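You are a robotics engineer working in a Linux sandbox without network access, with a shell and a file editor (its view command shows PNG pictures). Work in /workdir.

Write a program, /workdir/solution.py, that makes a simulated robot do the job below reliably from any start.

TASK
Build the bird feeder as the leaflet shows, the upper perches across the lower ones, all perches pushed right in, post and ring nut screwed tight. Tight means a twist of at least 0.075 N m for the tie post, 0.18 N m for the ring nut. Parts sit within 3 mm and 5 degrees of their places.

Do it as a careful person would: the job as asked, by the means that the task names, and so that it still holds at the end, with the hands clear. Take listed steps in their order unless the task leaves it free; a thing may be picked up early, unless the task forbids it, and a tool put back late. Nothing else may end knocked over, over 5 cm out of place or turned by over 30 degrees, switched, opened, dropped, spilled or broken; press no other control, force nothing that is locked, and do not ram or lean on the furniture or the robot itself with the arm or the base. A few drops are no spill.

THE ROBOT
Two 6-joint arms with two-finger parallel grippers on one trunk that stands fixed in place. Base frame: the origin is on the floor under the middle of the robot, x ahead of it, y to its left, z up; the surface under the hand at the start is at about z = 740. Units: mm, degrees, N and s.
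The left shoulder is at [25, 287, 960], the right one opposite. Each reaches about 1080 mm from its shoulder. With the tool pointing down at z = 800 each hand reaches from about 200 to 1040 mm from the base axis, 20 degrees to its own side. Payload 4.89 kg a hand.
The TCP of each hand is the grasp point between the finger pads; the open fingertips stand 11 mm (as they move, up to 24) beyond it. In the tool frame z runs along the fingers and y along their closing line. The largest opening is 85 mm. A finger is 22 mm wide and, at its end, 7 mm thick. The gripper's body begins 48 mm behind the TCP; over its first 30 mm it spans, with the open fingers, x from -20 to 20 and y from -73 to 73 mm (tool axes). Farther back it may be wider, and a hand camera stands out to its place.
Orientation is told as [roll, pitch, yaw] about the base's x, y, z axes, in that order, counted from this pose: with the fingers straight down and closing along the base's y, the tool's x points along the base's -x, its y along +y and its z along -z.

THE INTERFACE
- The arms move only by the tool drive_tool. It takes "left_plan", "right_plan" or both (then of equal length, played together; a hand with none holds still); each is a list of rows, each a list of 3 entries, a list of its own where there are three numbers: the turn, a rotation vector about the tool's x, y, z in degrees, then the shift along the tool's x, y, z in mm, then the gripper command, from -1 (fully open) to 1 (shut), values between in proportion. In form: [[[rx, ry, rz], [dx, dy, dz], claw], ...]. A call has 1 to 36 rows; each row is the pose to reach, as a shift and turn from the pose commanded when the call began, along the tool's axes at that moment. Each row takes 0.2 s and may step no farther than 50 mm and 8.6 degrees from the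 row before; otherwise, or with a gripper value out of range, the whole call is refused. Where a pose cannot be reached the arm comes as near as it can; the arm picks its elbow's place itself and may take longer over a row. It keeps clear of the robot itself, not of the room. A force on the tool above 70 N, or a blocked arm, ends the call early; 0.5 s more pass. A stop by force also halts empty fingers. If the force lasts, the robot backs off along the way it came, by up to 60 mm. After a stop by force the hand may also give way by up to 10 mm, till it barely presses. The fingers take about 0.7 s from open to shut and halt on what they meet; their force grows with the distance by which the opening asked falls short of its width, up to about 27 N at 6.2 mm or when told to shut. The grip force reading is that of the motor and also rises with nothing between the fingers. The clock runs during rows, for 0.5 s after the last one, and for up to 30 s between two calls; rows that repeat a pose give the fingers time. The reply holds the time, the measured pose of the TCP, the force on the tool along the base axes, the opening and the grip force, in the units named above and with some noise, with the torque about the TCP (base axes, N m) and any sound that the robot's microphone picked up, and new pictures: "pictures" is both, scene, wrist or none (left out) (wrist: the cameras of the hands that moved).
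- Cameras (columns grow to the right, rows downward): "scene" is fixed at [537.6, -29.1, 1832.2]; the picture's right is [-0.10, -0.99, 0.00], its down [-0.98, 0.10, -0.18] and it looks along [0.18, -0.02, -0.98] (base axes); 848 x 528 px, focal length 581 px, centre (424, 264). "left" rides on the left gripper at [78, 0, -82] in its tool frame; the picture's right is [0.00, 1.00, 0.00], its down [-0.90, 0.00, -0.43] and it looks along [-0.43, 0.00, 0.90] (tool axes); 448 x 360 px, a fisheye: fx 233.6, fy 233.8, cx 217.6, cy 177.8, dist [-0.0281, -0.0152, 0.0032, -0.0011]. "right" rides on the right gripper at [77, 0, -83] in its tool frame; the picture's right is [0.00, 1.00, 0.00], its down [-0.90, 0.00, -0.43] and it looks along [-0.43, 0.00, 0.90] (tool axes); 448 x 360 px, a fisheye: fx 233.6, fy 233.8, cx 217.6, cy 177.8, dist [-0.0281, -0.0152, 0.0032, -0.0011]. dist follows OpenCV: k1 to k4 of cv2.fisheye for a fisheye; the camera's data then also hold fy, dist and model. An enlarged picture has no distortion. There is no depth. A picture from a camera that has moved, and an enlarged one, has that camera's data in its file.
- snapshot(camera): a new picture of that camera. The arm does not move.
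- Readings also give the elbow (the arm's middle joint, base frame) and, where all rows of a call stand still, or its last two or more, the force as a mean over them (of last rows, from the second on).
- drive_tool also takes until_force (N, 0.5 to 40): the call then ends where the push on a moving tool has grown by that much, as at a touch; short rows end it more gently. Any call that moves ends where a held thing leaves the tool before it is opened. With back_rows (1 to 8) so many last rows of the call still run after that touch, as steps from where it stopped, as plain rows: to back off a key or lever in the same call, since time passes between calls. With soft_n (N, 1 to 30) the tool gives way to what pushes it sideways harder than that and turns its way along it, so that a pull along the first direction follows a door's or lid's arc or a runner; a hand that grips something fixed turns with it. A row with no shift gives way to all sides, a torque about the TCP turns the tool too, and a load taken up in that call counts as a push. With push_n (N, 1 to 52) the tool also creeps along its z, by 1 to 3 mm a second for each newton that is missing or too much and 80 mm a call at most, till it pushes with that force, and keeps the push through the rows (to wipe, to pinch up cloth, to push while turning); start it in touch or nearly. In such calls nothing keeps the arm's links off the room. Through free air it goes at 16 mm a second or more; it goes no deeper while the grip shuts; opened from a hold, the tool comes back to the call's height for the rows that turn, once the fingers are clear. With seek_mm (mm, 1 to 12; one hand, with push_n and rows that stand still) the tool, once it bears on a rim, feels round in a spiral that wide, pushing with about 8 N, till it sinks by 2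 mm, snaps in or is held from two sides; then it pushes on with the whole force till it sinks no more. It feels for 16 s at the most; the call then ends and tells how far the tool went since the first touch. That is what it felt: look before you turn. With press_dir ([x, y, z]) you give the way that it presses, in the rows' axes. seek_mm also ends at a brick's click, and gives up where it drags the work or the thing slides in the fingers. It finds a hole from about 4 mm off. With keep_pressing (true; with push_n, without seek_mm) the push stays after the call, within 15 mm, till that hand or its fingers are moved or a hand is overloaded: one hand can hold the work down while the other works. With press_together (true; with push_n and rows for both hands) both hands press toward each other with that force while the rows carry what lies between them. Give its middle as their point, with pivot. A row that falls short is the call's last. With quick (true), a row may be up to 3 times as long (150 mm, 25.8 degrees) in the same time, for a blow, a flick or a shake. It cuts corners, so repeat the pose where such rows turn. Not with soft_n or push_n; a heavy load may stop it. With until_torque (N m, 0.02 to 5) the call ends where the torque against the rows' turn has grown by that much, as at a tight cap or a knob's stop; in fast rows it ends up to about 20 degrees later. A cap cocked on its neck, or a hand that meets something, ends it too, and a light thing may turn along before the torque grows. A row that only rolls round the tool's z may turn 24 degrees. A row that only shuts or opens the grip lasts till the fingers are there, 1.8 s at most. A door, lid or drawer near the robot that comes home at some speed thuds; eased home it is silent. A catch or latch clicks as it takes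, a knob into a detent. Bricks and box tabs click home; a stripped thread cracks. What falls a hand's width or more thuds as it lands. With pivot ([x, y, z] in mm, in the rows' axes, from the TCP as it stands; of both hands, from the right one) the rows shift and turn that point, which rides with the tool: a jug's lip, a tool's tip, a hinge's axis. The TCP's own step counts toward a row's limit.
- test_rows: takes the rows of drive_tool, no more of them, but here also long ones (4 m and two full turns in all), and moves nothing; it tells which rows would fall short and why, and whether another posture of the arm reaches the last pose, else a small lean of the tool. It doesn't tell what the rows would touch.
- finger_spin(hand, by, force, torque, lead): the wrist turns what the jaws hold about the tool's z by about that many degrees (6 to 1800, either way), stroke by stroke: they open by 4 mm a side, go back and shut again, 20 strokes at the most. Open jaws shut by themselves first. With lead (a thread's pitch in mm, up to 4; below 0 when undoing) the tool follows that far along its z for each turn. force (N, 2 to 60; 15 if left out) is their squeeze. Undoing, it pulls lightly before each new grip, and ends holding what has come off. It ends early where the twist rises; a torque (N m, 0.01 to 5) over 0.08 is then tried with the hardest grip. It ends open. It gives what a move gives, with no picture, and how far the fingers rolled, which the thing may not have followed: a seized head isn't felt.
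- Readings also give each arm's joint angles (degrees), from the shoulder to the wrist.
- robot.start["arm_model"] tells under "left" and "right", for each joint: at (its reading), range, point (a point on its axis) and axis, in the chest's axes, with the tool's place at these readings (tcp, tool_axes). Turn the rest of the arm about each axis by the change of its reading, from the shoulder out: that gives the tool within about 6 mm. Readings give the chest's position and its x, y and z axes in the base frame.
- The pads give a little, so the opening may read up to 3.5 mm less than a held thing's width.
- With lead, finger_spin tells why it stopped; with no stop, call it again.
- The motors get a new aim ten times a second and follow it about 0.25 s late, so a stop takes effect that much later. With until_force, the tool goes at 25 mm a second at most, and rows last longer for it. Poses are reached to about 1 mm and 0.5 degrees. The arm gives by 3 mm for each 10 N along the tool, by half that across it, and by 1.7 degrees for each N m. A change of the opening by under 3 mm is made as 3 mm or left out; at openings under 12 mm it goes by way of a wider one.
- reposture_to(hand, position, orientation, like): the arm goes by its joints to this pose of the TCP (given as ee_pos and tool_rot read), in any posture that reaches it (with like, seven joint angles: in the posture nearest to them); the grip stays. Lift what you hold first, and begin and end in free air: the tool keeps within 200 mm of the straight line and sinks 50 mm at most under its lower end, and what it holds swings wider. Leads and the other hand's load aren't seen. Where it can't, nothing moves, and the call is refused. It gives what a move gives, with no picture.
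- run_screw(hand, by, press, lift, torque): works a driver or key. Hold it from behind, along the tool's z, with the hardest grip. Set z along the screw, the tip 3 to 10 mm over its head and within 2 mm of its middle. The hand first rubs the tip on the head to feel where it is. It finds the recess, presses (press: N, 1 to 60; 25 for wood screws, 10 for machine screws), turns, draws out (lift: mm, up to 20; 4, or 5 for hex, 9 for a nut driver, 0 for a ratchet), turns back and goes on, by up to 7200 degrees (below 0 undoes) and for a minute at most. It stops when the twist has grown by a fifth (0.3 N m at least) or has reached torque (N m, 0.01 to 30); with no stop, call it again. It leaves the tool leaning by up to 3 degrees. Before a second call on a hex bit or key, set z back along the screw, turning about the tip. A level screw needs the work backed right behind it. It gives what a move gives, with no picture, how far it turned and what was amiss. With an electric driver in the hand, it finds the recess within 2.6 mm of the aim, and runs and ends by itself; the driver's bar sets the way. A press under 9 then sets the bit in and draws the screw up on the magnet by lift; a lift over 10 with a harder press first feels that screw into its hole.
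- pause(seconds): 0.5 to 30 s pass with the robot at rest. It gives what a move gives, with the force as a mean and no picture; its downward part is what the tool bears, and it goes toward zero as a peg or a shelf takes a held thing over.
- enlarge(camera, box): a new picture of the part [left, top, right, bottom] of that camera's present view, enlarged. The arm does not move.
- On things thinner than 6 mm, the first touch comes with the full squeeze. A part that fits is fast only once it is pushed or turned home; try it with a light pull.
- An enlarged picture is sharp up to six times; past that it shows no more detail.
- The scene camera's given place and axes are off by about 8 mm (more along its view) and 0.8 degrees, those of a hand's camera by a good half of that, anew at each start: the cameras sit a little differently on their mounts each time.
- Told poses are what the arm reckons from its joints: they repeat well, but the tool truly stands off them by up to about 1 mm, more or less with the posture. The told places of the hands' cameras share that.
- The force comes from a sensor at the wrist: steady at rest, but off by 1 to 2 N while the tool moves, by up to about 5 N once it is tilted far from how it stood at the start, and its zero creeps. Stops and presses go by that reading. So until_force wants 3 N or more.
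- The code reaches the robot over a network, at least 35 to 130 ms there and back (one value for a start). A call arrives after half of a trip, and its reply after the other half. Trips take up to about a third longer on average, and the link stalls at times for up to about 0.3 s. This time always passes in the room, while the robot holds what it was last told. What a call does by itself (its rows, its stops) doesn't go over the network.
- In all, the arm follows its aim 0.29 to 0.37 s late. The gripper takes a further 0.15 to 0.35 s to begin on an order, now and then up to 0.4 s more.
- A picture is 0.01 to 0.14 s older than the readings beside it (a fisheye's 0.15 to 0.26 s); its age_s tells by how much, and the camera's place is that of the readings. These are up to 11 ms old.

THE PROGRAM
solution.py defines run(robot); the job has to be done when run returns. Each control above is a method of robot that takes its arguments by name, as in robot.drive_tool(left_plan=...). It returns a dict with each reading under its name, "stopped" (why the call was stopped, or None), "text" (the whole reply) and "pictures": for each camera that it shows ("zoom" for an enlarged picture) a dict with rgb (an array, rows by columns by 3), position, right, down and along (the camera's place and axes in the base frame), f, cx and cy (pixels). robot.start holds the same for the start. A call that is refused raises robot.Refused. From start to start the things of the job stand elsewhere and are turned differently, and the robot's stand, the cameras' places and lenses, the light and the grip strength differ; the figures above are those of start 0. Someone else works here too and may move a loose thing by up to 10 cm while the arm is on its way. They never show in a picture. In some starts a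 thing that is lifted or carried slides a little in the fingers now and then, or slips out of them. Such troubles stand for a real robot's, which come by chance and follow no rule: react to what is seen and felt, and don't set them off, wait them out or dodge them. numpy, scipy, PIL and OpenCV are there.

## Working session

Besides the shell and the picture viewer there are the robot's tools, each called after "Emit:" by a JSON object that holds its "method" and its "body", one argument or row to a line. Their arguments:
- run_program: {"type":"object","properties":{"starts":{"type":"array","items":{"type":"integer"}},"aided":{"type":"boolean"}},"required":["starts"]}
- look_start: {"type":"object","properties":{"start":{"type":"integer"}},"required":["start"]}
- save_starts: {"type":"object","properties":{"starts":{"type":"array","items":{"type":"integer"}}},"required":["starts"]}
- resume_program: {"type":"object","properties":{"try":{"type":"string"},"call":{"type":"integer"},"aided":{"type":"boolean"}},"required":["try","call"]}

Start 0 reads:
time_s: 0.0
left_ee_pos: [538.4, 155.4, 1092.9]
left_tool_rot: [0.0, 0.0, 0.0]
left_contact_force: [0.0, 0.0, 0.0]
left_wrist_torque: [0.0, 0.0, 0.0]
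left_finger_gap: 85.1
left_gripper_force: 0.0
left_joint angles: [14.7, 5.5, 0.0, 91.6, 97.1, 90.0, 14.7]
left_elbow: [97.8, 402.9, 1383.1]
right_ee_pos: [678.7, -361.5, 1051.4]
right_tool_rot: [-0.2, 0.0, 0.0]
right_contact_force: [0.0, 0.0, 0.0]
right_wrist_torque: [0.0, 0.0, 0.0]
right_finger_gap: 85.1
right_gripper_force: 0.0
right_joint angles: [-7.0, 16.7, 0.0, 84.2, 100.9, 90.1, -7.0]
right_elbow: [182.0, -428.0, 1366.9]
chest position: [0.0, -0.0, 960.0]
chest axes: [[1.0, 0.0, 0.0], [0.0, 1.0, 0.0], [0.0, 0.0, 1.0]]
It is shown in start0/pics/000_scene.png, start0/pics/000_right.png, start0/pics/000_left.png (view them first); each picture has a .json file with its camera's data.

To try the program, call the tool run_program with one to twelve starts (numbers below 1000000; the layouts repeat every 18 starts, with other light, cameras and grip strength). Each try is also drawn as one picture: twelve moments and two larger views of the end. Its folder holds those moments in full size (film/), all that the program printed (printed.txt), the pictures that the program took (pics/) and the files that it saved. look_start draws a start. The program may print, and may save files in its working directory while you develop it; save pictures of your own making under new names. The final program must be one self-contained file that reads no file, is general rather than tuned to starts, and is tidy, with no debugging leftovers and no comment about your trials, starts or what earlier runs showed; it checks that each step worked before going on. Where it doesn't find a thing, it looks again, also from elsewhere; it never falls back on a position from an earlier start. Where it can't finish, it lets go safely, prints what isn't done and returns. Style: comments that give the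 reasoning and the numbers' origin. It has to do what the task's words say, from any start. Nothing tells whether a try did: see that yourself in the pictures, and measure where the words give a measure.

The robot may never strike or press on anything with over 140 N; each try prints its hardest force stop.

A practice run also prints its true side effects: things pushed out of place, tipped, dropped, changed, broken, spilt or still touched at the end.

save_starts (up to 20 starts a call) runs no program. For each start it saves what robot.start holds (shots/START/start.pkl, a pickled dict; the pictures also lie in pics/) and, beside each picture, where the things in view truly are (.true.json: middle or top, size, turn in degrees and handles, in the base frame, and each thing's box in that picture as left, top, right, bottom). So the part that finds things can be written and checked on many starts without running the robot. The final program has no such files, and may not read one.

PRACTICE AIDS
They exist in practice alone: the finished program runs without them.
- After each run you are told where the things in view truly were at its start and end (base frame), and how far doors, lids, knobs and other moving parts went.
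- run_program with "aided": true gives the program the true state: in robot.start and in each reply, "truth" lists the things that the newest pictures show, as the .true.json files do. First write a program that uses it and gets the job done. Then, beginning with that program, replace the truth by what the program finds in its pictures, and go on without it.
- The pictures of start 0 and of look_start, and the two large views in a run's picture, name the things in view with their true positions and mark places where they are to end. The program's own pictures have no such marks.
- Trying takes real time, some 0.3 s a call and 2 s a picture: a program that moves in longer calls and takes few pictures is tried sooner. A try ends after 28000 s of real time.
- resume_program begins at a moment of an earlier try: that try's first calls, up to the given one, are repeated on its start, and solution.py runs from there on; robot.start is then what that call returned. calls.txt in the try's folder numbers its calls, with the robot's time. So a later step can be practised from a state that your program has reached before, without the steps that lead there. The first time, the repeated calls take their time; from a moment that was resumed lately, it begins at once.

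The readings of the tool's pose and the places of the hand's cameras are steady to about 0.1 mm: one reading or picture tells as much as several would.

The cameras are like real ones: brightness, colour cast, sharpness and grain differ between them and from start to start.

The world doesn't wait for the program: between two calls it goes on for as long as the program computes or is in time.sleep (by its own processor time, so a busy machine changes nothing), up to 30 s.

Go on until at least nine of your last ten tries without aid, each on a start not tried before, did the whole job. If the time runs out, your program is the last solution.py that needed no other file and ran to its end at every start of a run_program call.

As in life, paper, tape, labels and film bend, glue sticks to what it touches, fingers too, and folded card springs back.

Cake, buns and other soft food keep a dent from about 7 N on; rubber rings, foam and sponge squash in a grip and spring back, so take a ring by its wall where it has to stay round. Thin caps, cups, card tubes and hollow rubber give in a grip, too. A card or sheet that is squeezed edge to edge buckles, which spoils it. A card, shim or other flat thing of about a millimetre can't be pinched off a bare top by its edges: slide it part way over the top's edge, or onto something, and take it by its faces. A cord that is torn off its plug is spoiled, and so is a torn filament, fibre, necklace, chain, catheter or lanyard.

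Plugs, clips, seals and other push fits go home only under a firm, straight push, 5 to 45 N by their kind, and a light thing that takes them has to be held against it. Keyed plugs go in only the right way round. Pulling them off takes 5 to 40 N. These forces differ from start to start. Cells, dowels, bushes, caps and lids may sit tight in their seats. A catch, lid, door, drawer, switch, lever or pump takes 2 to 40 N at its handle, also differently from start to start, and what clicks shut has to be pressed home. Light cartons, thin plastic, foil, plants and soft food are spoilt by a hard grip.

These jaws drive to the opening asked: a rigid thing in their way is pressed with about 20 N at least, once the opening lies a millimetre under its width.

```bash
cd /workdir; ls -laR . | head -50; cat start0/pics/*.json; nproc; free -g; python3 -c "import cv2, scipy, numpy; print(cv2.__version__, scipy.__version__, numpy.__version__)"
```

```text
.:
total 16
drwxr-xr-x  4 agent agent 4096 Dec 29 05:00 .
drwxr-xr-x 22 root  root  4096 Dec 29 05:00 ..
drwxr-xr-x  2 agent agent 4096 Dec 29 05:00 pics
drwxr-xr-x  3 agent agent 4096 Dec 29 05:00 start0

./pics:
total 8
drwxr-xr-x 2 agent agent 4096 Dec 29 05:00 .
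drwxr-xr-x 4 agent agent 4096 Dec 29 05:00 ..

./start0:
total 12
drwxr-xr-x 3 agent agent 4096 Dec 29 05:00 .
drwxr-xr-x 4 agent agent 4096 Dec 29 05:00 ..
drwxr-xr-x 2 agent agent 4096 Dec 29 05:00 pics

./start0/pics:
total 1152
drwxr-xr-x 2 agent agent   4096 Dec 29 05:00 .
drwxr-xr-x 3 agent agent   4096 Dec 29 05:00 ..
-rw-r--r-- 1 agent agent    272 Jan  1  1970 000_left.json
-rw-r--r-- 1 agent agent 266777 Jan  1  1970 000_left.png
-rw-r--r-- 1 agent agent    272 Jan  1  1970 000_right.json
-rw-r--r-- 1 agent agent 263555 Jan  1  1970 000_right.png
-rw-r--r-- 1 agent agent    196 Jan  1  1970 000_scene.json
-rw-r--r-- 1 agent agent 621007 Jan  1  1970 000_scene.png
{"position": [461.2, 155.2, 1174.7], "right": [-0.0005, 1.0, -0.0013], "down": [0.9025, 0.001, 0.4308], "along": [0.4308, -0.0009, -0.9025], "f": 233.6, "cx": 217.6, "cy": 177.8, "fy": 233.8, "dist": [-0.0281, -0.0152, 0.0032, -0.0011], "model": "fisheye", "age_s": 0.224}{"position": [602.0, -360.5, 1134.3], "right": [-0.0013, 1.0, -0.0039], "down": [0.9023, 0.0028, 0.4312], "along": [0.4312, -0.003, -0.9023], "f": 233.6, "cx": 217.6, "cy": 177.8, "fy": 233.8, "dist": [-0.0281, -0.0152, 0.0032, -0.0011], "model": "fisheye", "age_s": 0.25}{"position": [537.6, -29.1, 1832.2], "right": [-0.1004, -0.9949, 0.0], "down": [-0.9781, 0.0987, -0.1834], "along": [0.1825, -0.0184, -0.983], "f": 580.8, "cx": 424.0, "cy": 264.0, "age_s": 0.032}2
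               total        used        free      shared  buff/cache   available
Mem:               3           0           3           0           0           3
Swap:              0           0           0
4.12.0 1.16.1 2.3.5
```

View /workdir/start0/pics/000_scene.png

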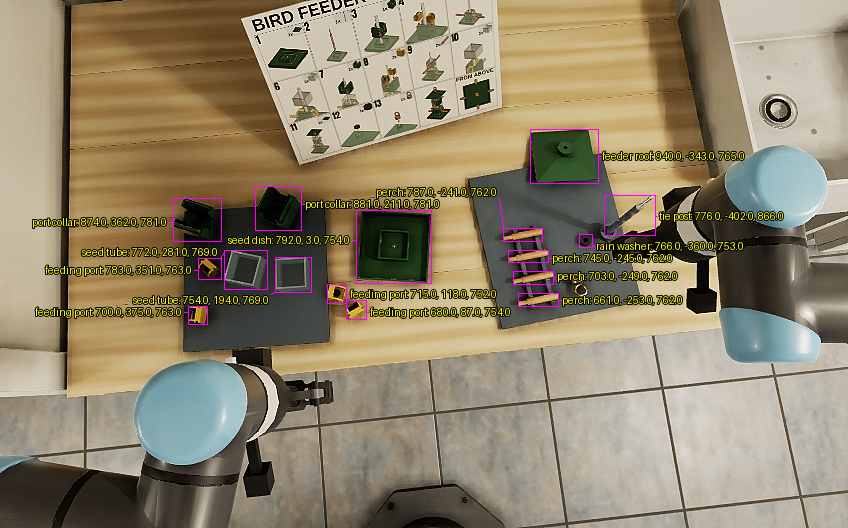

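View /workdir/start0/pics/000_right.png

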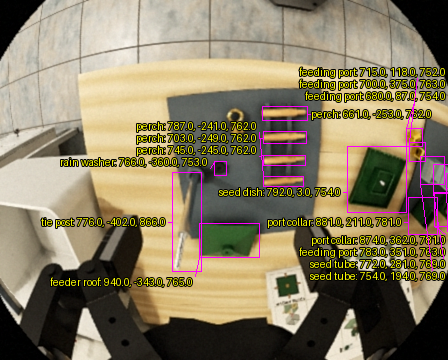

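View /workdir/start0/pics/000_left.png

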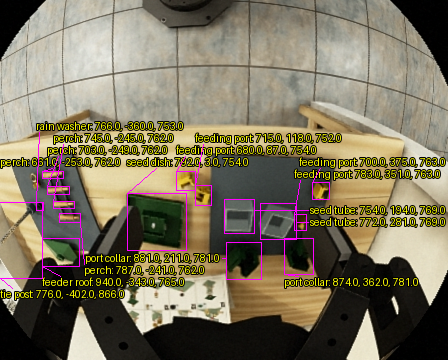

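Emit:
{"method": "save_starts", "body": {
  "starts": [0,1,2,3,4,5,6,7,8,9,10,11,12,13,14,15,16,17]
}}

```text
shots/0: start.pkl, pics/000_scene.true.json, pics/000_right.true.json, pics/000_left.true.json
shots/1: start.pkl, pics/000_scene.true.json, pics/000_right.true.json, pics/000_left.true.json
shots/2: start.pkl, pics/000_scene.true.json, pics/000_right.true.json, pics/000_left.true.json
shots/3: start.pkl, pics/000_scene.true.json, pics/000_right.true.json, pics/000_left.true.json
shots/4: start.pkl, pics/000_scene.true.json, pics/000_right.true.json, pics/000_left.true.json
shots/5: start.pkl, pics/000_scene.true.json, pics/000_right.true.json, pics/000_left.true.json
shots/6: start.pkl, pics/000_scene.true.json, pics/000_right.true.json, pics/000_left.true.json
shots/7: start.pkl, pics/000_scene.true.json, pics/000_right.true.json, pics/000_left.true.json
shots/8: start.pkl, pics/000_scene.true.json, pics/000_right.true.json, pics/000_left.true.json
shots/9: start.pkl, pics/000_scene.true.json, pics/000_right.true.json, pics/000_left.true.json
shots/10: start.pkl, pics/000_scene.true.json, pics/000_right.true.json, pics/000_left.true.json
shots/11: start.pkl, pics/000_scene.true.json, pics/000_right.true.json, pics/000_left.true.json
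shots/12: start.pkl, pics/000_scene.true.json, pics/000_right.true.json, pics/000_left.true.json
shots/13: start.pkl, pics/000_scene.true.json, pics/000_right.true.json, pics/000_left.true.json
shots/14: start.pkl, pics/000_scene.true.json, pics/000_right.true.json, pics/000_left.true.json
shots/15: start.pkl, pics/000_scene.true.json, pics/000_right.true.json, pics/000_left.true.json
shots/16: start.pkl, pics/000_scene.true.json, pics/000_right.true.json, pics/000_left.true.json
shots/17: start.pkl, pics/000_scene.true.json, pics/000_right.true.json, pics/000_left.true.json
```

```bash
cd /workdir; cat > solution.py <<'EOF'
import pickle
def run(robot):
    print({k:(v if k!='pictures' else list(v)) for k,v in robot.start.items()})
    print([m for m in dir(robot) if not m.startswith('_')])
    robot.enlarge(camera="scene", box=[240,0,520,175])
    robot.enlarge(camera="scene", box=[245,10,385,100])
    robot.enlarge(camera="scene", box=[365,0,505,90])
    robot.enlarge(camera="scene", box=[270,80,410,170])
    robot.enlarge(camera="scene", box=[375,55,515,145])
    robot.enlarge(camera="scene", box=[165,180,345,300])
    robot.enlarge(camera="scene", box=[310,200,470,330])
    robot.enlarge(camera="scene", box=[490,200,660,320])
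    r=robot.enlarge(camera="scene", box=[510,115,660,215])
    print({k:(v if k!='pictures' else {c:{a:(b if a!='rgb' else b.shape) for a,b in p.items()} for c,p in v.items()}) for k,v in r.items()})
EOF
```

```text
(no output)
```

Emit:
{"method": "run_program", "body": {
  "starts": [0],
  "aided": true
}}

```text
start 0: the program ran to its end; ended at 1 s after 9 calls; force stops 0; side effects: none; picture: runs/002_start0/film.png
truly, at the start (base frame, mm): seed dish middle [792.0, 3.0, 754.0], turned -99.0 degrees; port collar middle [874.0, 362.0, 781.0], turned 66.0 degrees; feeding port middle [783.0, 351.0, 763.0], turned 136.0 degrees; perch middle [661.0, -253.0, 762.0], turned -85.0 degrees; feeding port middle [680.0, 87.0, 754.0], turned 24.0 degrees; perch middle [703.0, -249.0, 762.0], turned -85.0 degrees; seed tube middle [772.0, 281.0, 769.0], turned 72.0 degrees; port collar middle [881.0, 211.0, 781.0], turned -30.0 degrees; feeding port middle [700.0, 375.0, 763.0], turned 79.0 degrees; perch middle [745.0, -245.0, 762.0], turned -85.0 degrees; feeding port middle [715.0, 118.0, 752.0], turned 38.0 degrees; perch middle [787.0, -241.0, 762.0], turned -85.0 degrees; seed tube middle [754.0, 194.0, 769.0], turned -92.0 degrees; feeder roof middle [940.0, -343.0, 765.0], turned 176.0 degrees; rain washer middle [766.0, -360.0, 753.0], turned -103.0 degrees; tie post middle [776.0, -402.0, 866.0], turned -85.0 degrees
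truly, at the end (base frame, mm): seed dish middle [792.0, 3.0, 754.0], turned -99.0 degrees; port collar middle [874.0, 362.0, 781.0], turned 66.0 degrees; feeding port middle [783.0, 351.0, 763.0], turned 136.0 degrees; perch middle [661.0, -253.0, 762.0], turned -85.0 degrees; feeding port middle [680.0, 87.0, 754.0], turned 24.0 degrees; perch middle [703.0, -249.0, 762.0], turned -85.0 degrees; seed tube middle [772.0, 281.0, 769.0], turned 72.0 degrees; port collar middle [881.0, 211.0, 781.0], turned -30.0 degrees; feeding port middle [700.0, 375.0, 763.0], turned 79.0 degrees; perch middle [745.0, -245.0, 762.0], turned -85.0 degrees; feeding port middle [715.0, 118.0, 752.0], turned 38.0 degrees; perch middle [787.0, -241.0, 762.0], turned -85.0 degrees; seed tube middle [754.0, 194.0, 769.0], turned -92.0 degrees; feeder roof middle [940.0, -343.0, 765.0], turned 176.0 degrees; rain washer middle [766.0, -360.0, 753.0], turned -103.0 degrees; tie post middle [776.0, -402.0, 866.0], turned -85.0 degrees
dish', 'centre': [792.0, 3.0, 754.0], 'size': [134.0, 134.0, 28.0], 'yaw': -99.0, 'tilt': 0, 'foot_top_z': [740.0, 768.0]}, {'name': 'port collar', 'centre': [874.0, 362.0, 781.0], 'size': [56.0, 56.0, 64.0], 'yaw': 66.0, 'tilt': 0, 'foot_top_z': [749.0, 813.0]}, {'name': 'feeding port', 'centre': [783.0, 351.0, 763.0], 'size': [24.0, 30.0, 28.0], 'yaw': 136.0, 'tilt': 0, 'foot_top_z': [749.0, 777.0]}, {'name': 'perch', 'centre': [661.0, -253.0, 762.0], 'size': [75.0, 12.0, 12.0], 'yaw': -85.0, 'tilt': 0, 'foot_top_z': [756.0, 768.0]}, {'name': 'feeding port', 'centre': [680.0, 87.0, 754.0], 'size': [24.0, 30.0, 28.0], 'yaw': 24.0, 'tilt': 0, 'foot_top_z': [740.0, 768.0]}, {'name': 'perch', 'centre': [703.0, -249.0, 762.0], 'size': [75.0, 12.0, 12.0], 'yaw': -85.0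, 'tilt': 0, 'foot_top_z': [756.0, 768.0]}, {'name': 'seed tube', 'centre': [772.0, 281.0, 769.0], 'size': [56.0, 56.0, 40.0], 'yaw': 72.0, 'tilt': 0, 'foot_top_z': [749.0, 789.0]}, {'name': 'port collar', 'centre': [881.0, 211.0, 781.0], 'size': [56.0, 56.0, 64.0], 'yaw': -30.0, 'tilt': 0, 'foot_top_z': [749.0, 813.0]}, {'name': 'feeding port', 'centre': [700.0, 375.0, 763.0], 'size': [24.0, 30.0, 28.0], 'yaw': 79.0, 'tilt': 0, 'foot_top_z': [749.0, 777.0]}, {'name': 'perch', 'centre': [745.0, -245.0, 762.0], 'size': [75.0, 12.0, 12.0], 'yaw': -85.0, 'tilt': 0, 'foot_top_z': [756.0, 768.0]}, {'name': 'feeding port', 'centre': [715.0, 118.0, 752.0], 'size': [24.0, 30.0, 28.0], 'yaw': 38.0, 'tilt': 90, 'foot_top_z': [740.0, 764.0]}, {'name': 'perch', 'centre': [787.0, -241.0, 762.0], 'size': [75.0, 12.0, 12.0], 'yaw': -85.0, 'tilt': 0, 'foot_top_z': [756.0, 768.0]}, {'name': 'seed tube', 'centre': [754.0, 194.0, 769.0], 'size': [56.0, 56.0, 40.0], 'yaw': -92.0, 'tilt': 0, 'foot_top_z': [749.0, 789.0]}, {'name': 'feeder roof', 'centre': [940.0, -343.0, 765.0], 'size': [116.0, 116.0, 36.0], 'yaw': 176.0, 'tilt': 13, 'foot_top_z': [733.0, 798.0]}, {'name': 'rain washer', 'centre': [766.0, -360.0, 753.0], 'size': [22.0, 22.0, 9.0], 'yaw': -103.0, 'tilt': 0, 'foot_top_z': [749.0, 758.0]}, {'name': 'tie post', 'centre': [776.0, -402.0, 866.0], 'size': [13.0, 13.0, 234.0], 'yaw': -85.0, 'tilt': 0, 'foot_top_z': [749.0, 983.0]}], 'pictures': {'zoom': {'position': array([ 537.6,  -29.1, 1832.2]), 'right': array([-0.1004, -0.9949,  0.    ]), 'down': array([-0.9781,  0.0987, -0.1834]), 'along': array([ 0.1825, -0.0184, -0.983 ]), 'f': 3066.6, 'cx': -426.1, 'cy': 786.7, 'age_s': 0.039, 'rgb': (528, 848, 3)}}}
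```

```bash
cd /workdir; ls -R runs | head -80; head -c 3500 runs/002_start0/printed.txt; echo; cat runs/002_start0/calls.txt; cat shots/0/pics/000_scene.true.json | head -c 3000
```

```text
runs:
002_start0

runs/002_start0:
calls.txt
film
film.png
pics
printed.txt
solution.py

runs/002_start0/film:
00_0s.png
01_0s.png
02_0s.png
03_0s.png
04_0s.png
05_0s.png
06_1s.png
07_1s.png
08_1s.png
09_1s.png
10_1s.png
11_1s.png

runs/002_start0/pics:
000_left.json
000_left.png
000_right.json
000_right.png
000_scene.json
000_scene.png
001_zoom.json
001_zoom.png
002_zoom.json
002_zoom.png
003_zoom.json
003_zoom.png
004_zoom.json
004_zoom.png
005_zoom.json
005_zoom.png
006_zoom.json
006_zoom.png
007_zoom.json
007_zoom.png
008_zoom.json
008_zoom.png
009_zoom.json
009_zoom.png
{'stopped': None, 'text': 'time_s: 0.0\nleft_ee_pos: [538.4, 155.4, 1092.9]\nleft_tool_rot: [0.0, 0.0, 0.0]\nleft_contact_force: [0.0, 0.0, 0.0]\nleft_wrist_torque: [0.0, 0.0, 0.0]\nleft_finger_gap: 85.1\nleft_gripper_force: 0.0\nleft_joint angles: [14.7, 5.5, 0.0, 91.6, 97.1, 90.0, 14.7]\nleft_elbow: [97.8, 402.9, 1383.1]\nright_ee_pos: [678.7, -361.5, 1051.4]\nright_tool_rot: [-0.2, 0.0, 0.0]\nright_contact_force: [0.0, 0.0, 0.0]\nright_wrist_torque: [0.0, 0.0, 0.0]\nright_finger_gap: 85.1\nright_gripper_force: 0.0\nright_joint angles: [-7.0, 16.7, 0.0, 84.2, 100.9, 90.1, -7.0]\nright_elbow: [182.0, -428.0, 1366.9]\nchest position: [0.0, -0.0, 960.0]\nchest axes: [[1.0, 0.0, 0.0], [0.0, 1.0, 0.0], [0.0, 0.0, 1.0]]', 'time_s': 0.0, 'left_ee_pos': [538.4, 155.4, 1092.9], 'left_tool_rot': [0.0, 0.0, 0.0], 'left_contact_force': [0.0, 0.0, 0.0], 'left_wrist_torque': [0.0, 0.0, 0.0], 'left_finger_gap': 85.1, 'left_gripper_force': 0.0, 'left_joint angles': [14.7, 5.5, 0.0, 91.6, 97.1, 90.0, 14.7], 'left_elbow': [97.8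, 402.9, 1383.1], 'right_ee_pos': [678.7, -361.5, 1051.4], 'right_tool_rot': [-0.2, 0.0, 0.0], 'right_contact_force': [0.0, 0.0, 0.0], 'right_wrist_torque': [0.0, 0.0, 0.0], 'right_finger_gap': 85.1, 'right_gripper_force': 0.0, 'right_joint angles': [-7.0, 16.7, 0.0, 84.2, 100.9, 90.1, -7.0], 'right_elbow': [182.0, -428.0, 1366.9], 'chest position': [0.0, -0.0, 960.0], 'chest axes': [[1.0, 0.0, 0.0], [0.0, 1.0, 0.0], [0.0, 0.0, 1.0]], 'truth': [{'name': 'seed dish', 'centre': [792.0, 3.0, 754.0], 'size': [134.0, 134.0, 28.0], 'yaw': -99.0, 'tilt': 0, 'foot_top_z': [740.0, 768.0]}, {'name': 'port collar', 'centre': [874.0, 362.0, 781.0], 'size': [56.0, 56.0, 64.0], 'yaw': 66.0, 'tilt': 0, 'foot_top_z': [749.0, 813.0]}, {'name': 'feeding port', 'centre': [783.0, 351.0, 763.0], 'size': [24.0, 30.0, 28.0], 'yaw': 136.0, 'tilt': 0, 'foot_top_z': [749.0, 777.0]}, {'name': 'perch', 'centre': [661.0, -253.0, 762.0], 'size': [75.0, 12.0, 12.0], 'yaw': -85.0, 'tilt': 0, 'foot_top_z': [756.0, 768.0]}, {'name': 'feeding port', 'centre': [680.0, 87.0, 754.0], 'size': [24.0, 30.0, 28.0], 'yaw': 24.0, 'tilt': 0, 'foot_top_z': [740.0, 768.0]}, {'name': 'perch', 'centre': [703.0, -249.0, 762.0], 'size': [75.0, 12.0, 12.0], 'yaw': -85.0, 'tilt': 0, 'foot_top_z': [756.0, 768.0]}, {'name': 'seed tube', 'centre': [772.0, 281.0, 769.0], 'size': [56.0, 56.0, 40.0], 'yaw': 72.0, 'tilt': 0, 'foot_top_z': [749.0, 789.0]}, {'name': 'port collar', 'centre': [881.0, 211.0, 781.0], 'size': [56.0, 56.0, 64.0], 'yaw': -30.0, 'tilt': 0, 'foot_top_z': [749.0, 813.0]}, {'name': 'feeding port', 'centre': [700.0, 375.0, 763.0], 'size': [24.0, 30.0, 28.0], 'yaw': 79.0, 'tilt': 0, 'foot_top_z': [749.0, 777.0]}, {'name': 'perch', 'centre': [745.0, -245.0, 762.0], 'size': [75.0, 12.0, 12.0], 'yaw': -85.0, 'tilt':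 0, 'foot_top_z': [756.0, 768.0]}, {'name': 'feeding port', 'centre': [715.0, 118.0, 752.0], 'size': [24.0, 30.0, 28.0], 'yaw': 38.0, 'tilt': 90, 'foot_top_z': [740.0, 764.0]}, {'name': 'perch', 'centre': [787.0, -241.0, 762.0], 'size': [75.0, 12.0, 12.0], 'yaw': -85.0, 'tilt': 0, 'foot_top_z': [756.0, 768.0]}, {'name': 'seed tube', 'centre': [754.0, 194.0, 769.0], 'size': [56.0, 56.0, 40.0], 'yaw': -92.0, 'tilt': 0, 'foot_top_z': [749.0, 789.0]}, {'name': 'feeder roof', 'centre': [940.0, -343.0, 765.0], 'size': [116.0, 116.0, 36.0], 'yaw': 176.0, 'tilt': 13, 'foot_top_z': [733.0, 798.0]}, {'name': 'rain washer', 'centre': [766.0, -360.0, 753.0], 'size': [22.0, 
1 0.1 s enlarge
2 0.2 s enlarge
3 0.3 s enlarge
4 0.5 s enlarge
5 0.6 s enlarge
6 0.7 s enlarge
7 0.8 s enlarge
8 1.0 s enlarge
9 1.1 s enlarge
{"time_s": 0.0, "things": [{"name": "seed dish", "centre": [792.0, 3.0, 754.0], "size": [134.0, 134.0, 28.0], "yaw": -99.0, "tilt": 0, "foot_top_z": [740.0, 768.0], "box": [356, 210, 431, 283]}, {"name": "port collar", "centre": [874.0, 362.0, 781.0], "size": [56.0, 56.0, 64.0], "yaw": 66.0, "tilt": 0, "foot_top_z": [749.0, 813.0], "box": [173, 198, 221, 241]}, {"name": "feeding port", "centre": [783.0, 351.0, 763.0], "size": [24.0, 30.0, 28.0], "yaw": 136.0, "tilt": 0, "foot_top_z": [749.0, 777.0], "box": [198, 258, 221, 279]}, {"name": "perch", "centre": [661.0, -253.0, 762.0], "size": [75.0, 12.0, 12.0], "yaw": -85.0, "tilt": 0, "foot_top_z": [756.0, 768.0], "box": [518, 293, 558, 306]}, {"name": "feeding port", "centre": [680.0, 87.0, 754.0], "size": [24.0, 30.0, 28.0], "yaw": 24.0, "tilt": 0, "foot_top_z": [740.0, 768.0], "box": [346, 300, 366, 319]}, {"name": "perch", "centre": [703.0, -249.0, 762.0], "size": [75.0, 12.0, 12.0], "yaw": -85.0, "tilt": 0, "foot_top_z":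 [756.0, 768.0], "box": [513, 271, 553, 284]}, {"name": "seed tube", "centre": [772.0, 281.0, 769.0], "size": [56.0, 56.0, 40.0], "yaw": 72.0, "tilt": 0, "foot_top_z": [749.0, 789.0], "box": [224, 250, 267, 289]}, {"name": "port collar", "centre": [881.0, 211.0, 781.0], "size": [56.0, 56.0, 64.0], "yaw": -30.0, "tilt": 0, "foot_top_z": [749.0, 813.0], "box": [255, 186, 301, 230]}, {"name": "feeding port", "centre": [700.0, 375.0, 763.0], "size": [24.0, 30.0, 28.0], "yaw": 79.0, "tilt": 0, "foot_top_z": [749.0, 777.0], "box": [188, 306, 207, 324]}, {"name": "perch", "centre": [745.0, -245.0, 762.0], "size": [75.0, 12.0, 12.0], "yaw": -85.0, "tilt": 0, "foot_top_z": [756.0, 768.0], "box": [508, 250, 548, 262]}, {"name": "feeding port", "centre": [715.0, 118.0, 752.0], "size": [24.0, 30.0, 28.0], "yaw": 38.0, "tilt": 90, "foot_top_z": [740.0, 764.0], "box": [327, 284, 346, 303]}, {"name": "perch", "centre": [787.0, -241.0, 762.0], "size": [75.0, 12.0, 12.0], "yaw": -85.0, "tilt": 0, "foot_top_z": [756.0, 768.0], "box": [503, 228, 542, 241]}, {"name": "seed tube", "centre": [754.0, 194.0, 769.0], "size": [56.0, 56.0, 40.0], "yaw": -92.0, "tilt": 0, "foot_top_z": [749.0, 789.0], "box": [275, 257, 311, 292]}, {"name": "feeder roof", "centre": [940.0, -343.0, 765.0], "size": [116.0, 116.0, 36.0], "yaw": 176.0, "tilt": 13, "foot_top_z": [733.0, 798.0], "box": [530, 129, 598, 183]}, {"name": "rain washer", "centre": [766.0, -360.0, 753.0], "size": [22.0, 22.0, 9.0], "yaw": -103.0, "tilt": 0, "foot_top_z": [749.0, 758.0], "box": [579, 234, 592, 247]}, {"name": "tie post", "centre": [776.0, -402.0, 866.0], "size": [13.0, 13.0, 234.0], "yaw": -85.0, "tilt": 0, "foot_top_z": [749.0, 983.0], "box": [604, 195, 655, 235]}]}
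```

View /workdir/runs/002_start0/film.png

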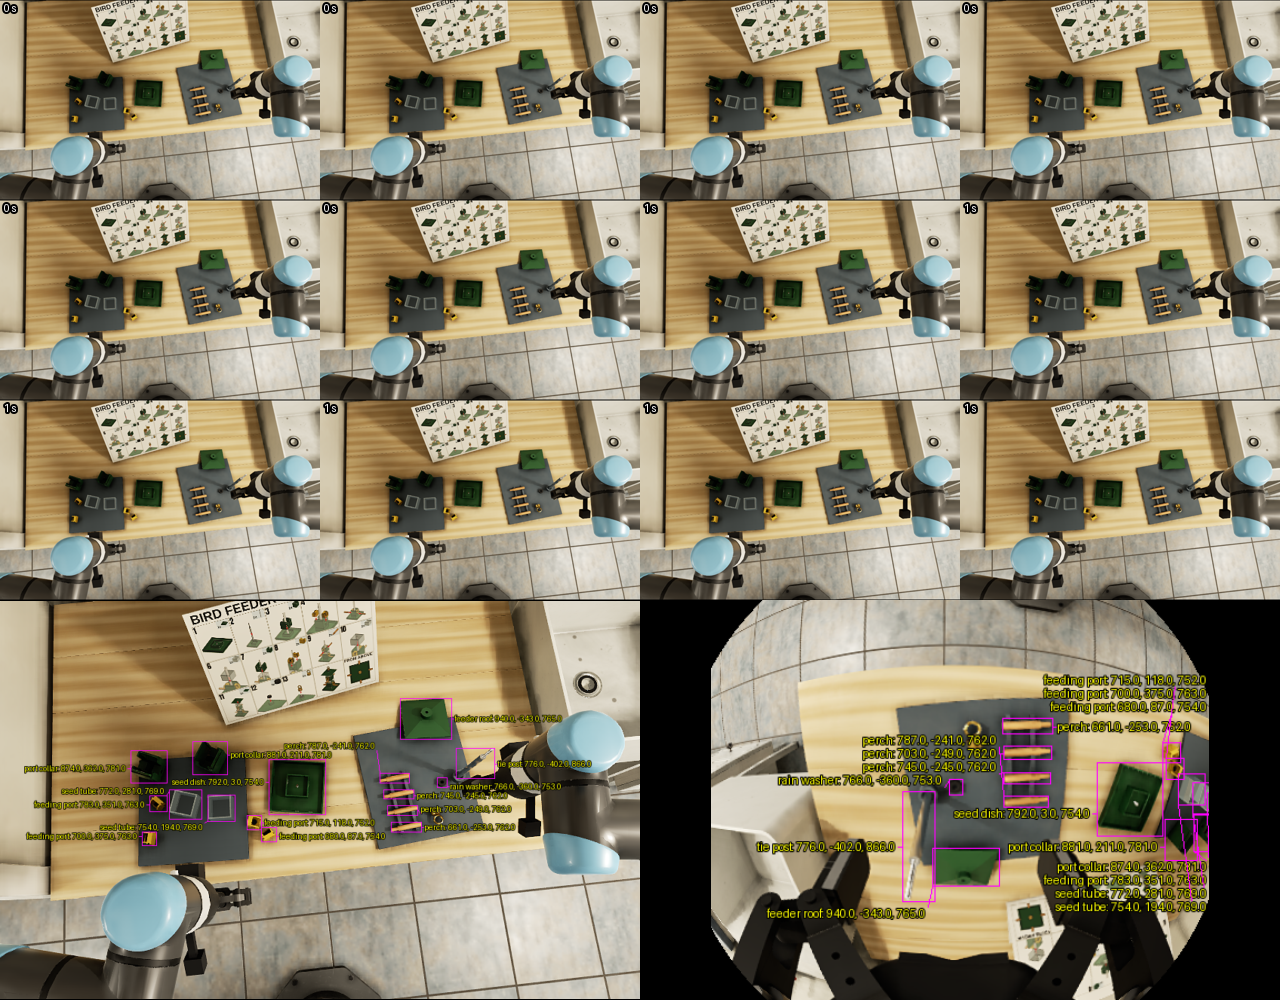

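View /workdir/runs/002_start0/pics/001_zoom.png

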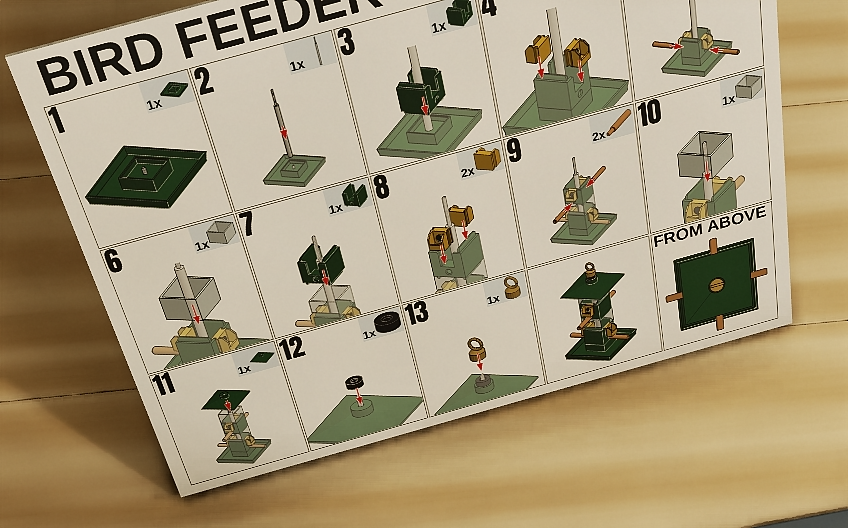

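View /workdir/runs/002_start0/pics/002_zoom.png

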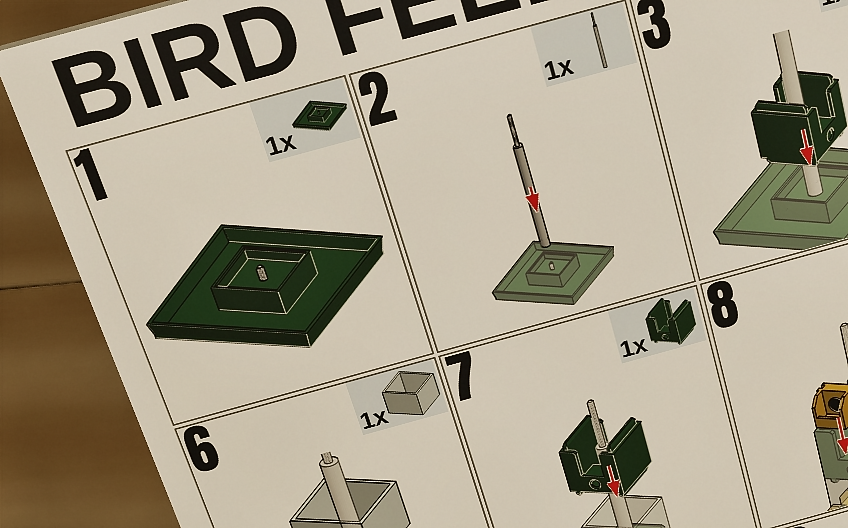

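View /workdir/runs/002_start0/pics/003_zoom.png

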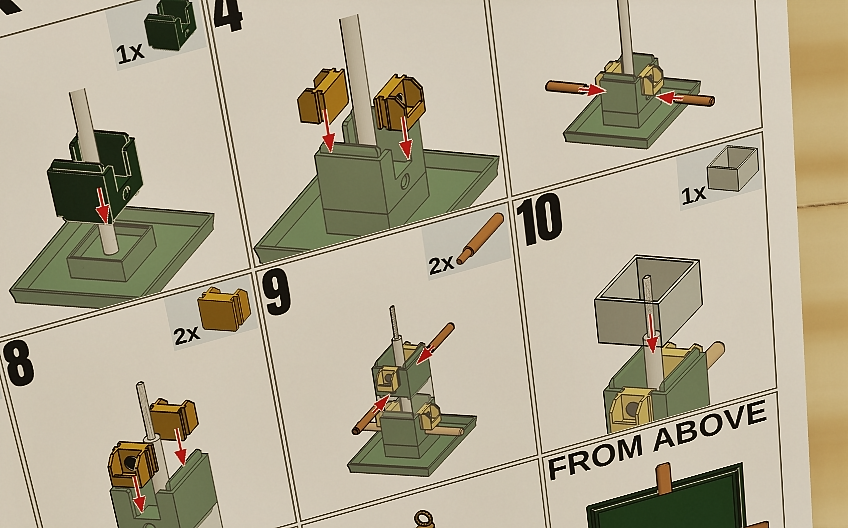

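View /workdir/runs/002_start0/pics/004_zoom.png

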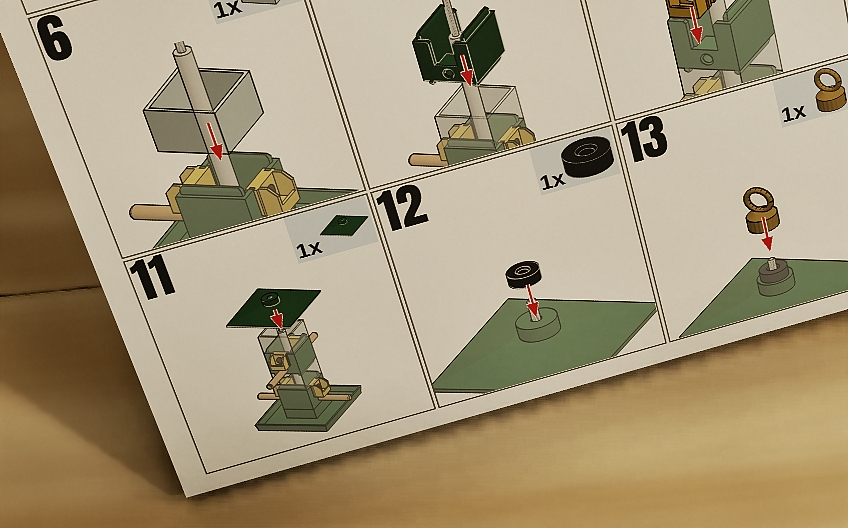

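View /workdir/runs/002_start0/pics/005_zoom.png

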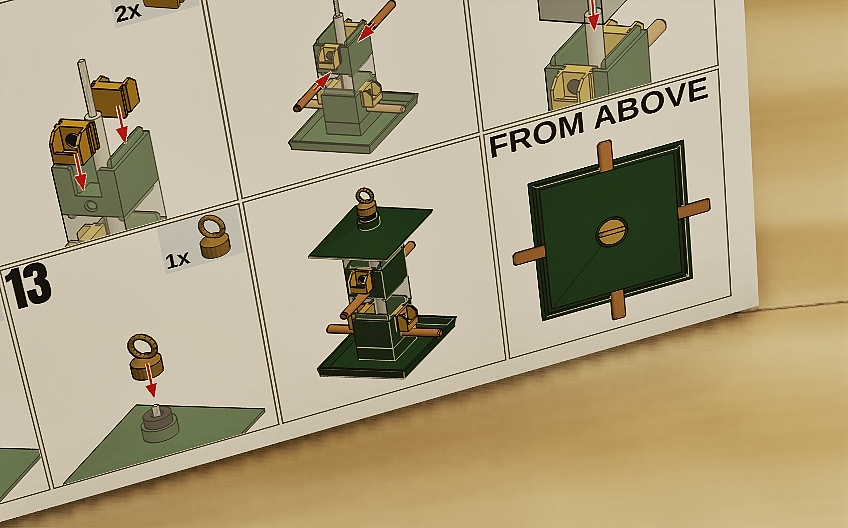

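View /workdir/runs/002_start0/pics/006_zoom.png

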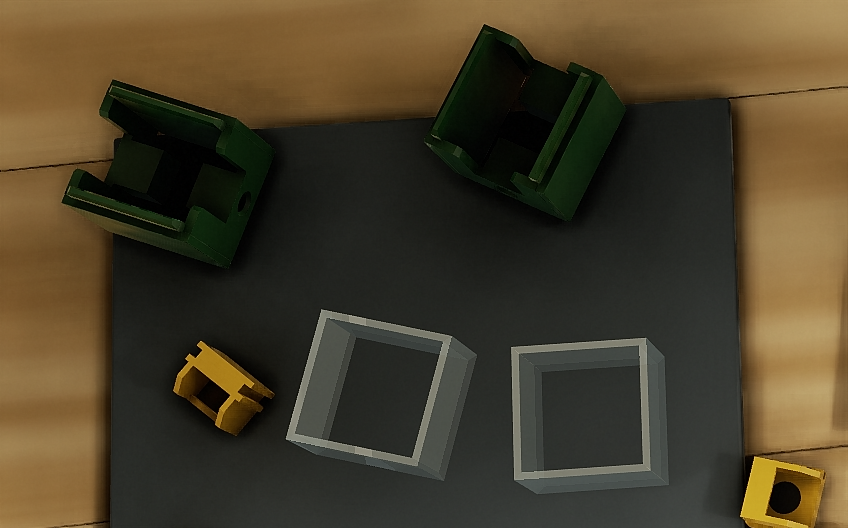

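View /workdir/runs/002_start0/pics/007_zoom.png

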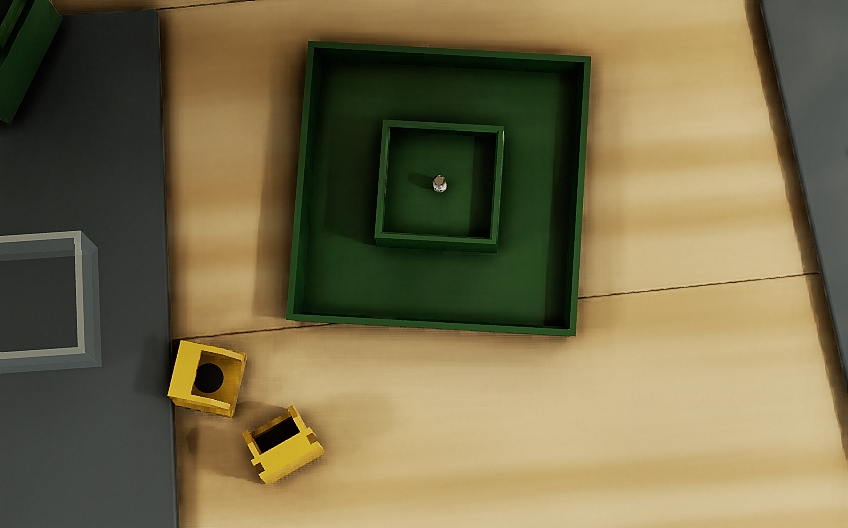

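View /workdir/runs/002_start0/pics/008_zoom.png

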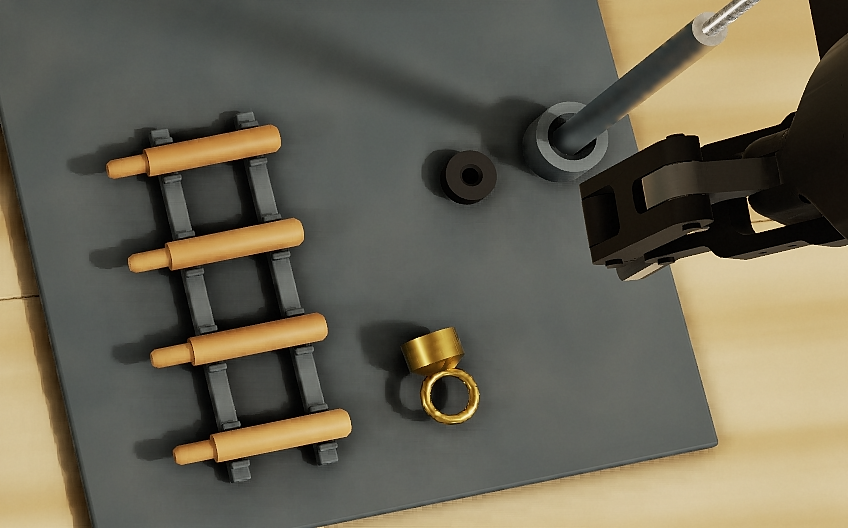

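View /workdir/runs/002_start0/pics/009_zoom.png

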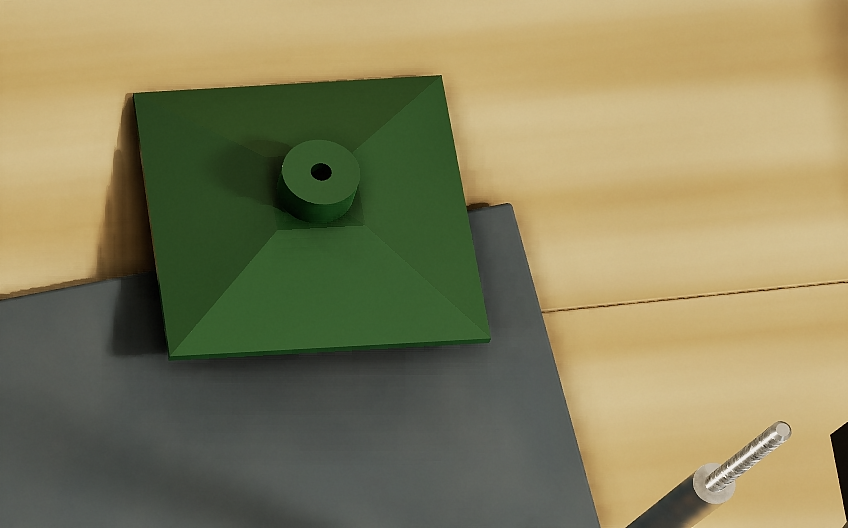

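```bash
cd /workdir; cat > tab.py <<'EOF'
import json,sys
for s in map(int,sys.argv[1:]):
    T={}
    print('start',s)
    for c in ['scene']:
        d=json.load(open(f'shots/{s}/pics/000_{c}.true.json'))
        for t in d['things']:
            T[(t['name'],tuple(t['centre']))]=t
    for c in ['left','right']:
        d=json.load(open(f'shots/{s}/pics/000_{c}.true.json'))
        for t in d['things']:
            T.setdefault((t['name'],tuple(t['centre'])),t)
    out=[]
    for k,t in sorted(T.items()):
        out.append(f"{t['name'].split()[-1]}({t['centre'][0]:.0f},{t['centre'][1]:.0f},{t['centre'][2]:.0f} y{t['yaw']:.0f}"+(f" T{t['tilt']}" if t['tilt'] else "")+")")
    print('  ',' '.join(out))
EOF
python3 tab.py $(seq 0 17)
python3 - <<'EOF'
import cv2,numpy as np
for k in range(3):
    ims=[cv2.imread(f'/workdir/shots/{s}/pics/000_scene.png') for s in range(6*k,6*k+6)]
    for i,im in enumerate(ims): cv2.putText(im,str(6*k+i),(10,40),0,1.2,(0,0,255),3)
    cv2.imwrite(f'/workdir/pics/all{k}.png',np.vstack([np.hstack(ims[2*i:2*i+2]) for i in range(3)]))
EOF
```

```text
start 0
   roof(940,-343,765 y176 T13) port(680,87,754 y24) port(700,375,763 y79) port(715,118,752 y38 T90) port(783,351,763 y136) perch(661,-253,762 y-85) perch(703,-249,762 y-85) perch(745,-245,762 y-85) perch(787,-241,762 y-85) collar(874,362,781 y66) collar(881,211,781 y-30) washer(766,-360,753 y-103) dish(792,3,754 y-99) tube(754,194,769 y-92) tube(772,281,769 y72) post(776,-402,866 y-85)
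start 1
   roof(993,-260,765 y-21 T11) port(691,357,763 y-174) port(730,230,763 y174) port(781,443,763 y22) port(857,255,763 y50) perch(720,-168,762 y-90) perch(762,-168,762 y-90) perch(804,-168,762 y-90) perch(846,-168,762 y-90) collar(913,413,781 y11) collar(1007,316,772 y3) washer(859,-352,753 y176) dish(840,73,754 y-106) tube(754,339,769 y15) tube(787,220,769 y-176) post(820,-328,866 y-90)
start 2
   roof(884,-348,767 y-104) port(666,387,763 y-159) port(671,232,763 y92) port(711,173,763 y-174) port(826,309,763 y51) perch(670,-218,762 y-90) perch(712,-218,762 y-90) perch(754,-218,762 y-90) perch(796,-218,762 y-90) collar(889,382,781 y89) collar(900,287,781 y37) washer(636,-322,753 y-115) dish(777,-8,754 y-57) tube(764,288,769 y102) tube(818,184,769 y-64) post(770,-378,866 y-90)
start 3
   roof(911,-270,767 y-160) port(642,290,763 y81) port(671,410,763 y92) port(686,369,763 y-108) port(755,207,763 y-26) perch(667,-194,762 y-84) perch(709,-190,762 y-84) perch(751,-185,762 y-84) perch(793,-181,762 y-84) collar(926,395,776 y50 T11) collar(932,210,777 y-13 T12) washer(717,-332,753 y76) dish(805,1,754 y-91) tube(662,127,760 y-171) tube(744,306,769 y-94) post(784,-342,866 y-84)
start 4
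   roof(916,-293,767 y-173) port(652,308,763 y-135) port(681,253,763 y-61) port(789,361,763 y67) port(828,270,763 y-114) perch(663,-172,762 y-90) perch(705,-172,762 y-90) perch(747,-172,762 y-90) perch(789,-173,762 y-90) collar(922,254,778 y-179 T19) collar(956,430,772 y99) washer(662,-346,753 y-77) dish(791,7,754 y-73) tube(755,242,769 y21) tube(759,432,769 y-145) post(762,-332,866 y-90)
start 5
   roof(911,-324,767 y-33) port(647,288,763 y-6) port(705,209,763 y27) port(764,382,763 y-33) port(776,178,763 y24) perch(670,-218,762 y-90) perch(712,-218,762 y-90) perch(754,-218,762 y-90) perch(796,-218,762 y-90) collar(839,302,781 y157) collar(879,168,781 y40) washer(709,-296,753 y81) dish(795,-15,754 y-114) tube(658,87,760 y176) tube(672,388,769 y-18) post(770,-378,866 y-90)
start 6
   roof(983,-424,767 y-16) port(699,214,763 y-114) port(761,290,763 y-128) port(833,271,763 y22) port(844,19,754 y-100) perch(721,-337,762 y-87) perch(763,-334,762 y-87) perch(805,-332,762 y-87) perch(847,-330,762 y-87) collar(910,232,781 y-67) collar(963,59,776 y79 T11) washer(788,-478,753 y112) dish(874,-126,754 y-97) tube(703,64,769 y-132) tube(801,154,769 y-156) post(830,-490,866 y-87)
start 7
   roof(1056,-351,758 y13) port(693,33,754 y33) port(708,223,763 y-26) port(829,89,763 y177) port(871,264,763 y92) perch(697,-295,762 y-91) perch(739,-296,762 y-91) perch(781,-297,762 y-91) perch(823,-297,762 y-91) collar(904,322,781 y-173) collar(944,163,781 y-36) washer(831,-402,753 y10) dish(841,-91,754 y-119) tube(729,130,769 y-170) tube(791,282,769 y-122) post(794,-456,866 y-91)
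start 8
   roof(960,-379,763 y-69 T9) port(644,179,763 y-133) port(750,338,763 y-77) port(797,103,763 y-180) port(799,177,763 y-14) perch(682,-268,762 y-94) perch(724,-271,762 y-94) perch(766,-273,762 y-94) perch(808,-276,762 y-94) collar(867,239,781 y-164) collar(886,324,776 y-106 T11) washer(673,-455,753 y-40) dish(763,-71,754 y-89) tube(673,245,769 y5) tube(716,98,769 y74) post(771,-434,866 y-94)
start 9
   roof(1006,-330,767 y81) port(757,395,763 y144) port(759,194,763 y-17) port(798,110,755 y14 T90) port(919,274,763 y47) perch(779,-212,762 y-92) perch(821,-214,762 y-92) perch(863,-215,762 y-92) perch(905,-216,762 y-92) collar(962,358,781 y-90) collar(1011,142,776 y51 T11) washer(765,-296,753 y-154) dish(854,10,754 y-118) tube(745,318,769 y-99) tube(866,348,769 y-110) post(875,-375,866 y-92)
start 10
   roof(929,-452,767 y-87) port(694,82,763 y-6) port(720,7,752 y74 T90) port(736,154,763 y146) port(796,186,763 y46) perch(726,-340,762 y-87) perch(768,-338,762 y-87) perch(810,-336,762 y-87) perch(852,-334,762 y-87) collar(895,174,781 y74) collar(958,21,776 y177 T11) washer(759,-430,753 y-140) dish(818,-130,754 y-53) tube(805,32,768 y-46 T13) tube(808,295,769 y32) post(833,-495,866 y-87)
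start 11
   roof(1034,-327,759 y-65 T1) port(690,348,763 y-166) port(701,87,754 y149) port(749,309,763 y173) port(815,394,763 y58) perch(718,-219,762 y-92) perch(760,-221,762 y-92) perch(802,-223,762 y-92) perch(844,-225,762 y-92) collar(951,251,776 y83 T11) collar(983,361,776 y-111 T11) washer(827,-323,753 y20) dish(870,24,754 y-112) tube(766,215,769 y129) tube(859,216,769 y-118) post(811,-383,866 y-92)
start 12
   roof(919,-206,767 y-146) port(651,410,763 y120) port(706,390,763 y1) port(756,452,763 y-98) port(831,406,763 y105) perch(670,-118,762 y-90) perch(712,-118,762 y-90) perch(754,-118,762 y-90) perch(796,-118,762 y-90) collar(855,471,781 y-173) collar(860,319,781 y-101) washer(810,-190,753 y65) dish(762,73,754 y-84) tube(732,249,769 y11) tube(777,342,769 y-179) post(770,-278,866 y-90)
start 13
   roof(895,-349,767 y3) port(647,221,763 y-10) port(658,373,763 y-177) port(673,86,754 y-67) port(818,344,763 y-158) perch(680,-221,762 y-94) perch(722,-224,762 y-94) perch(764,-227,762 y-94) perch(806,-229,762 y-94) collar(884,382,781 y40) collar(914,192,776 y59 T11) washer(706,-292,753 y-147) dish(819,5,754 y-86) tube(728,313,769 y11) tube(748,396,769 y-98) post(770,-387,866 y-94)
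start 14
   roof(1004,-224,767 y-58) port(773,405,763 y180) port(778,219,754 y-102) port(818,391,763 y119) port(924,242,763 y-105) perch(777,-119,762 y-90) perch(819,-119,762 y-90) perch(861,-119,762 y-90) perch(903,-119,762 y-90) collar(978,445,781 y-17) collar(980,342,781 y163) washer(840,-268,753 y-50) dish(903,119,754 y-104) tube(836,295,769 y-143) tube(870,485,769 y-138) post(877,-279,866 y-90)
start 15
   roof(963,-297,763 y-144 T9) port(704,408,763 y57) port(705,255,763 y-82) port(806,185,763 y-42) port(821,447,763 y26) perch(682,-180,762 y-92) perch(724,-181,762 y-92) perch(766,-183,762 y-92) perch(808,-184,762 y-92) collar(899,305,781 y124) collar(928,407,778 y-10 T19) washer(724,-327,753 y166) dish(782,47,754 y-98) tube(662,170,765 y86 T10) tube(770,325,769 y115) post(776,-343,866 y-92)
start 16
   roof(860,-295,767 y-89) port(669,432,763 y127) port(676,342,763 y-67) port(696,188,763 y-112) port(805,177,760 y-134 T23) perch(660,-177,762 y-89) perch(702,-176,762 y-89) perch(744,-176,762 y-89) perch(786,-175,762 y-89) collar(860,407,781 y-90) collar(875,332,781 y101) washer(768,-277,753 y94) dish(821,45,754 y-115) tube(690,248,769 y-91) tube(765,408,769 y89) post(763,-335,866 y-89)
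start 17
   roof(957,-406,763 y8 T10) port(664,244,763 y-80) port(674,294,763 y45) port(675,-14,754 y95) port(711,216,763 y-168) perch(672,-328,762 y-91) perch(714,-328,762 y-91) perch(756,-329,762 y-91) perch(798,-329,762 y-91) collar(899,149,781 y8) collar(1029,258,772 y126) washer(792,-405,753 y47) dish(814,-134,754 y-71) tube(769,295,769 y-136) tube(802,57,769 y-60) post(770,-488,866 y-91)
```

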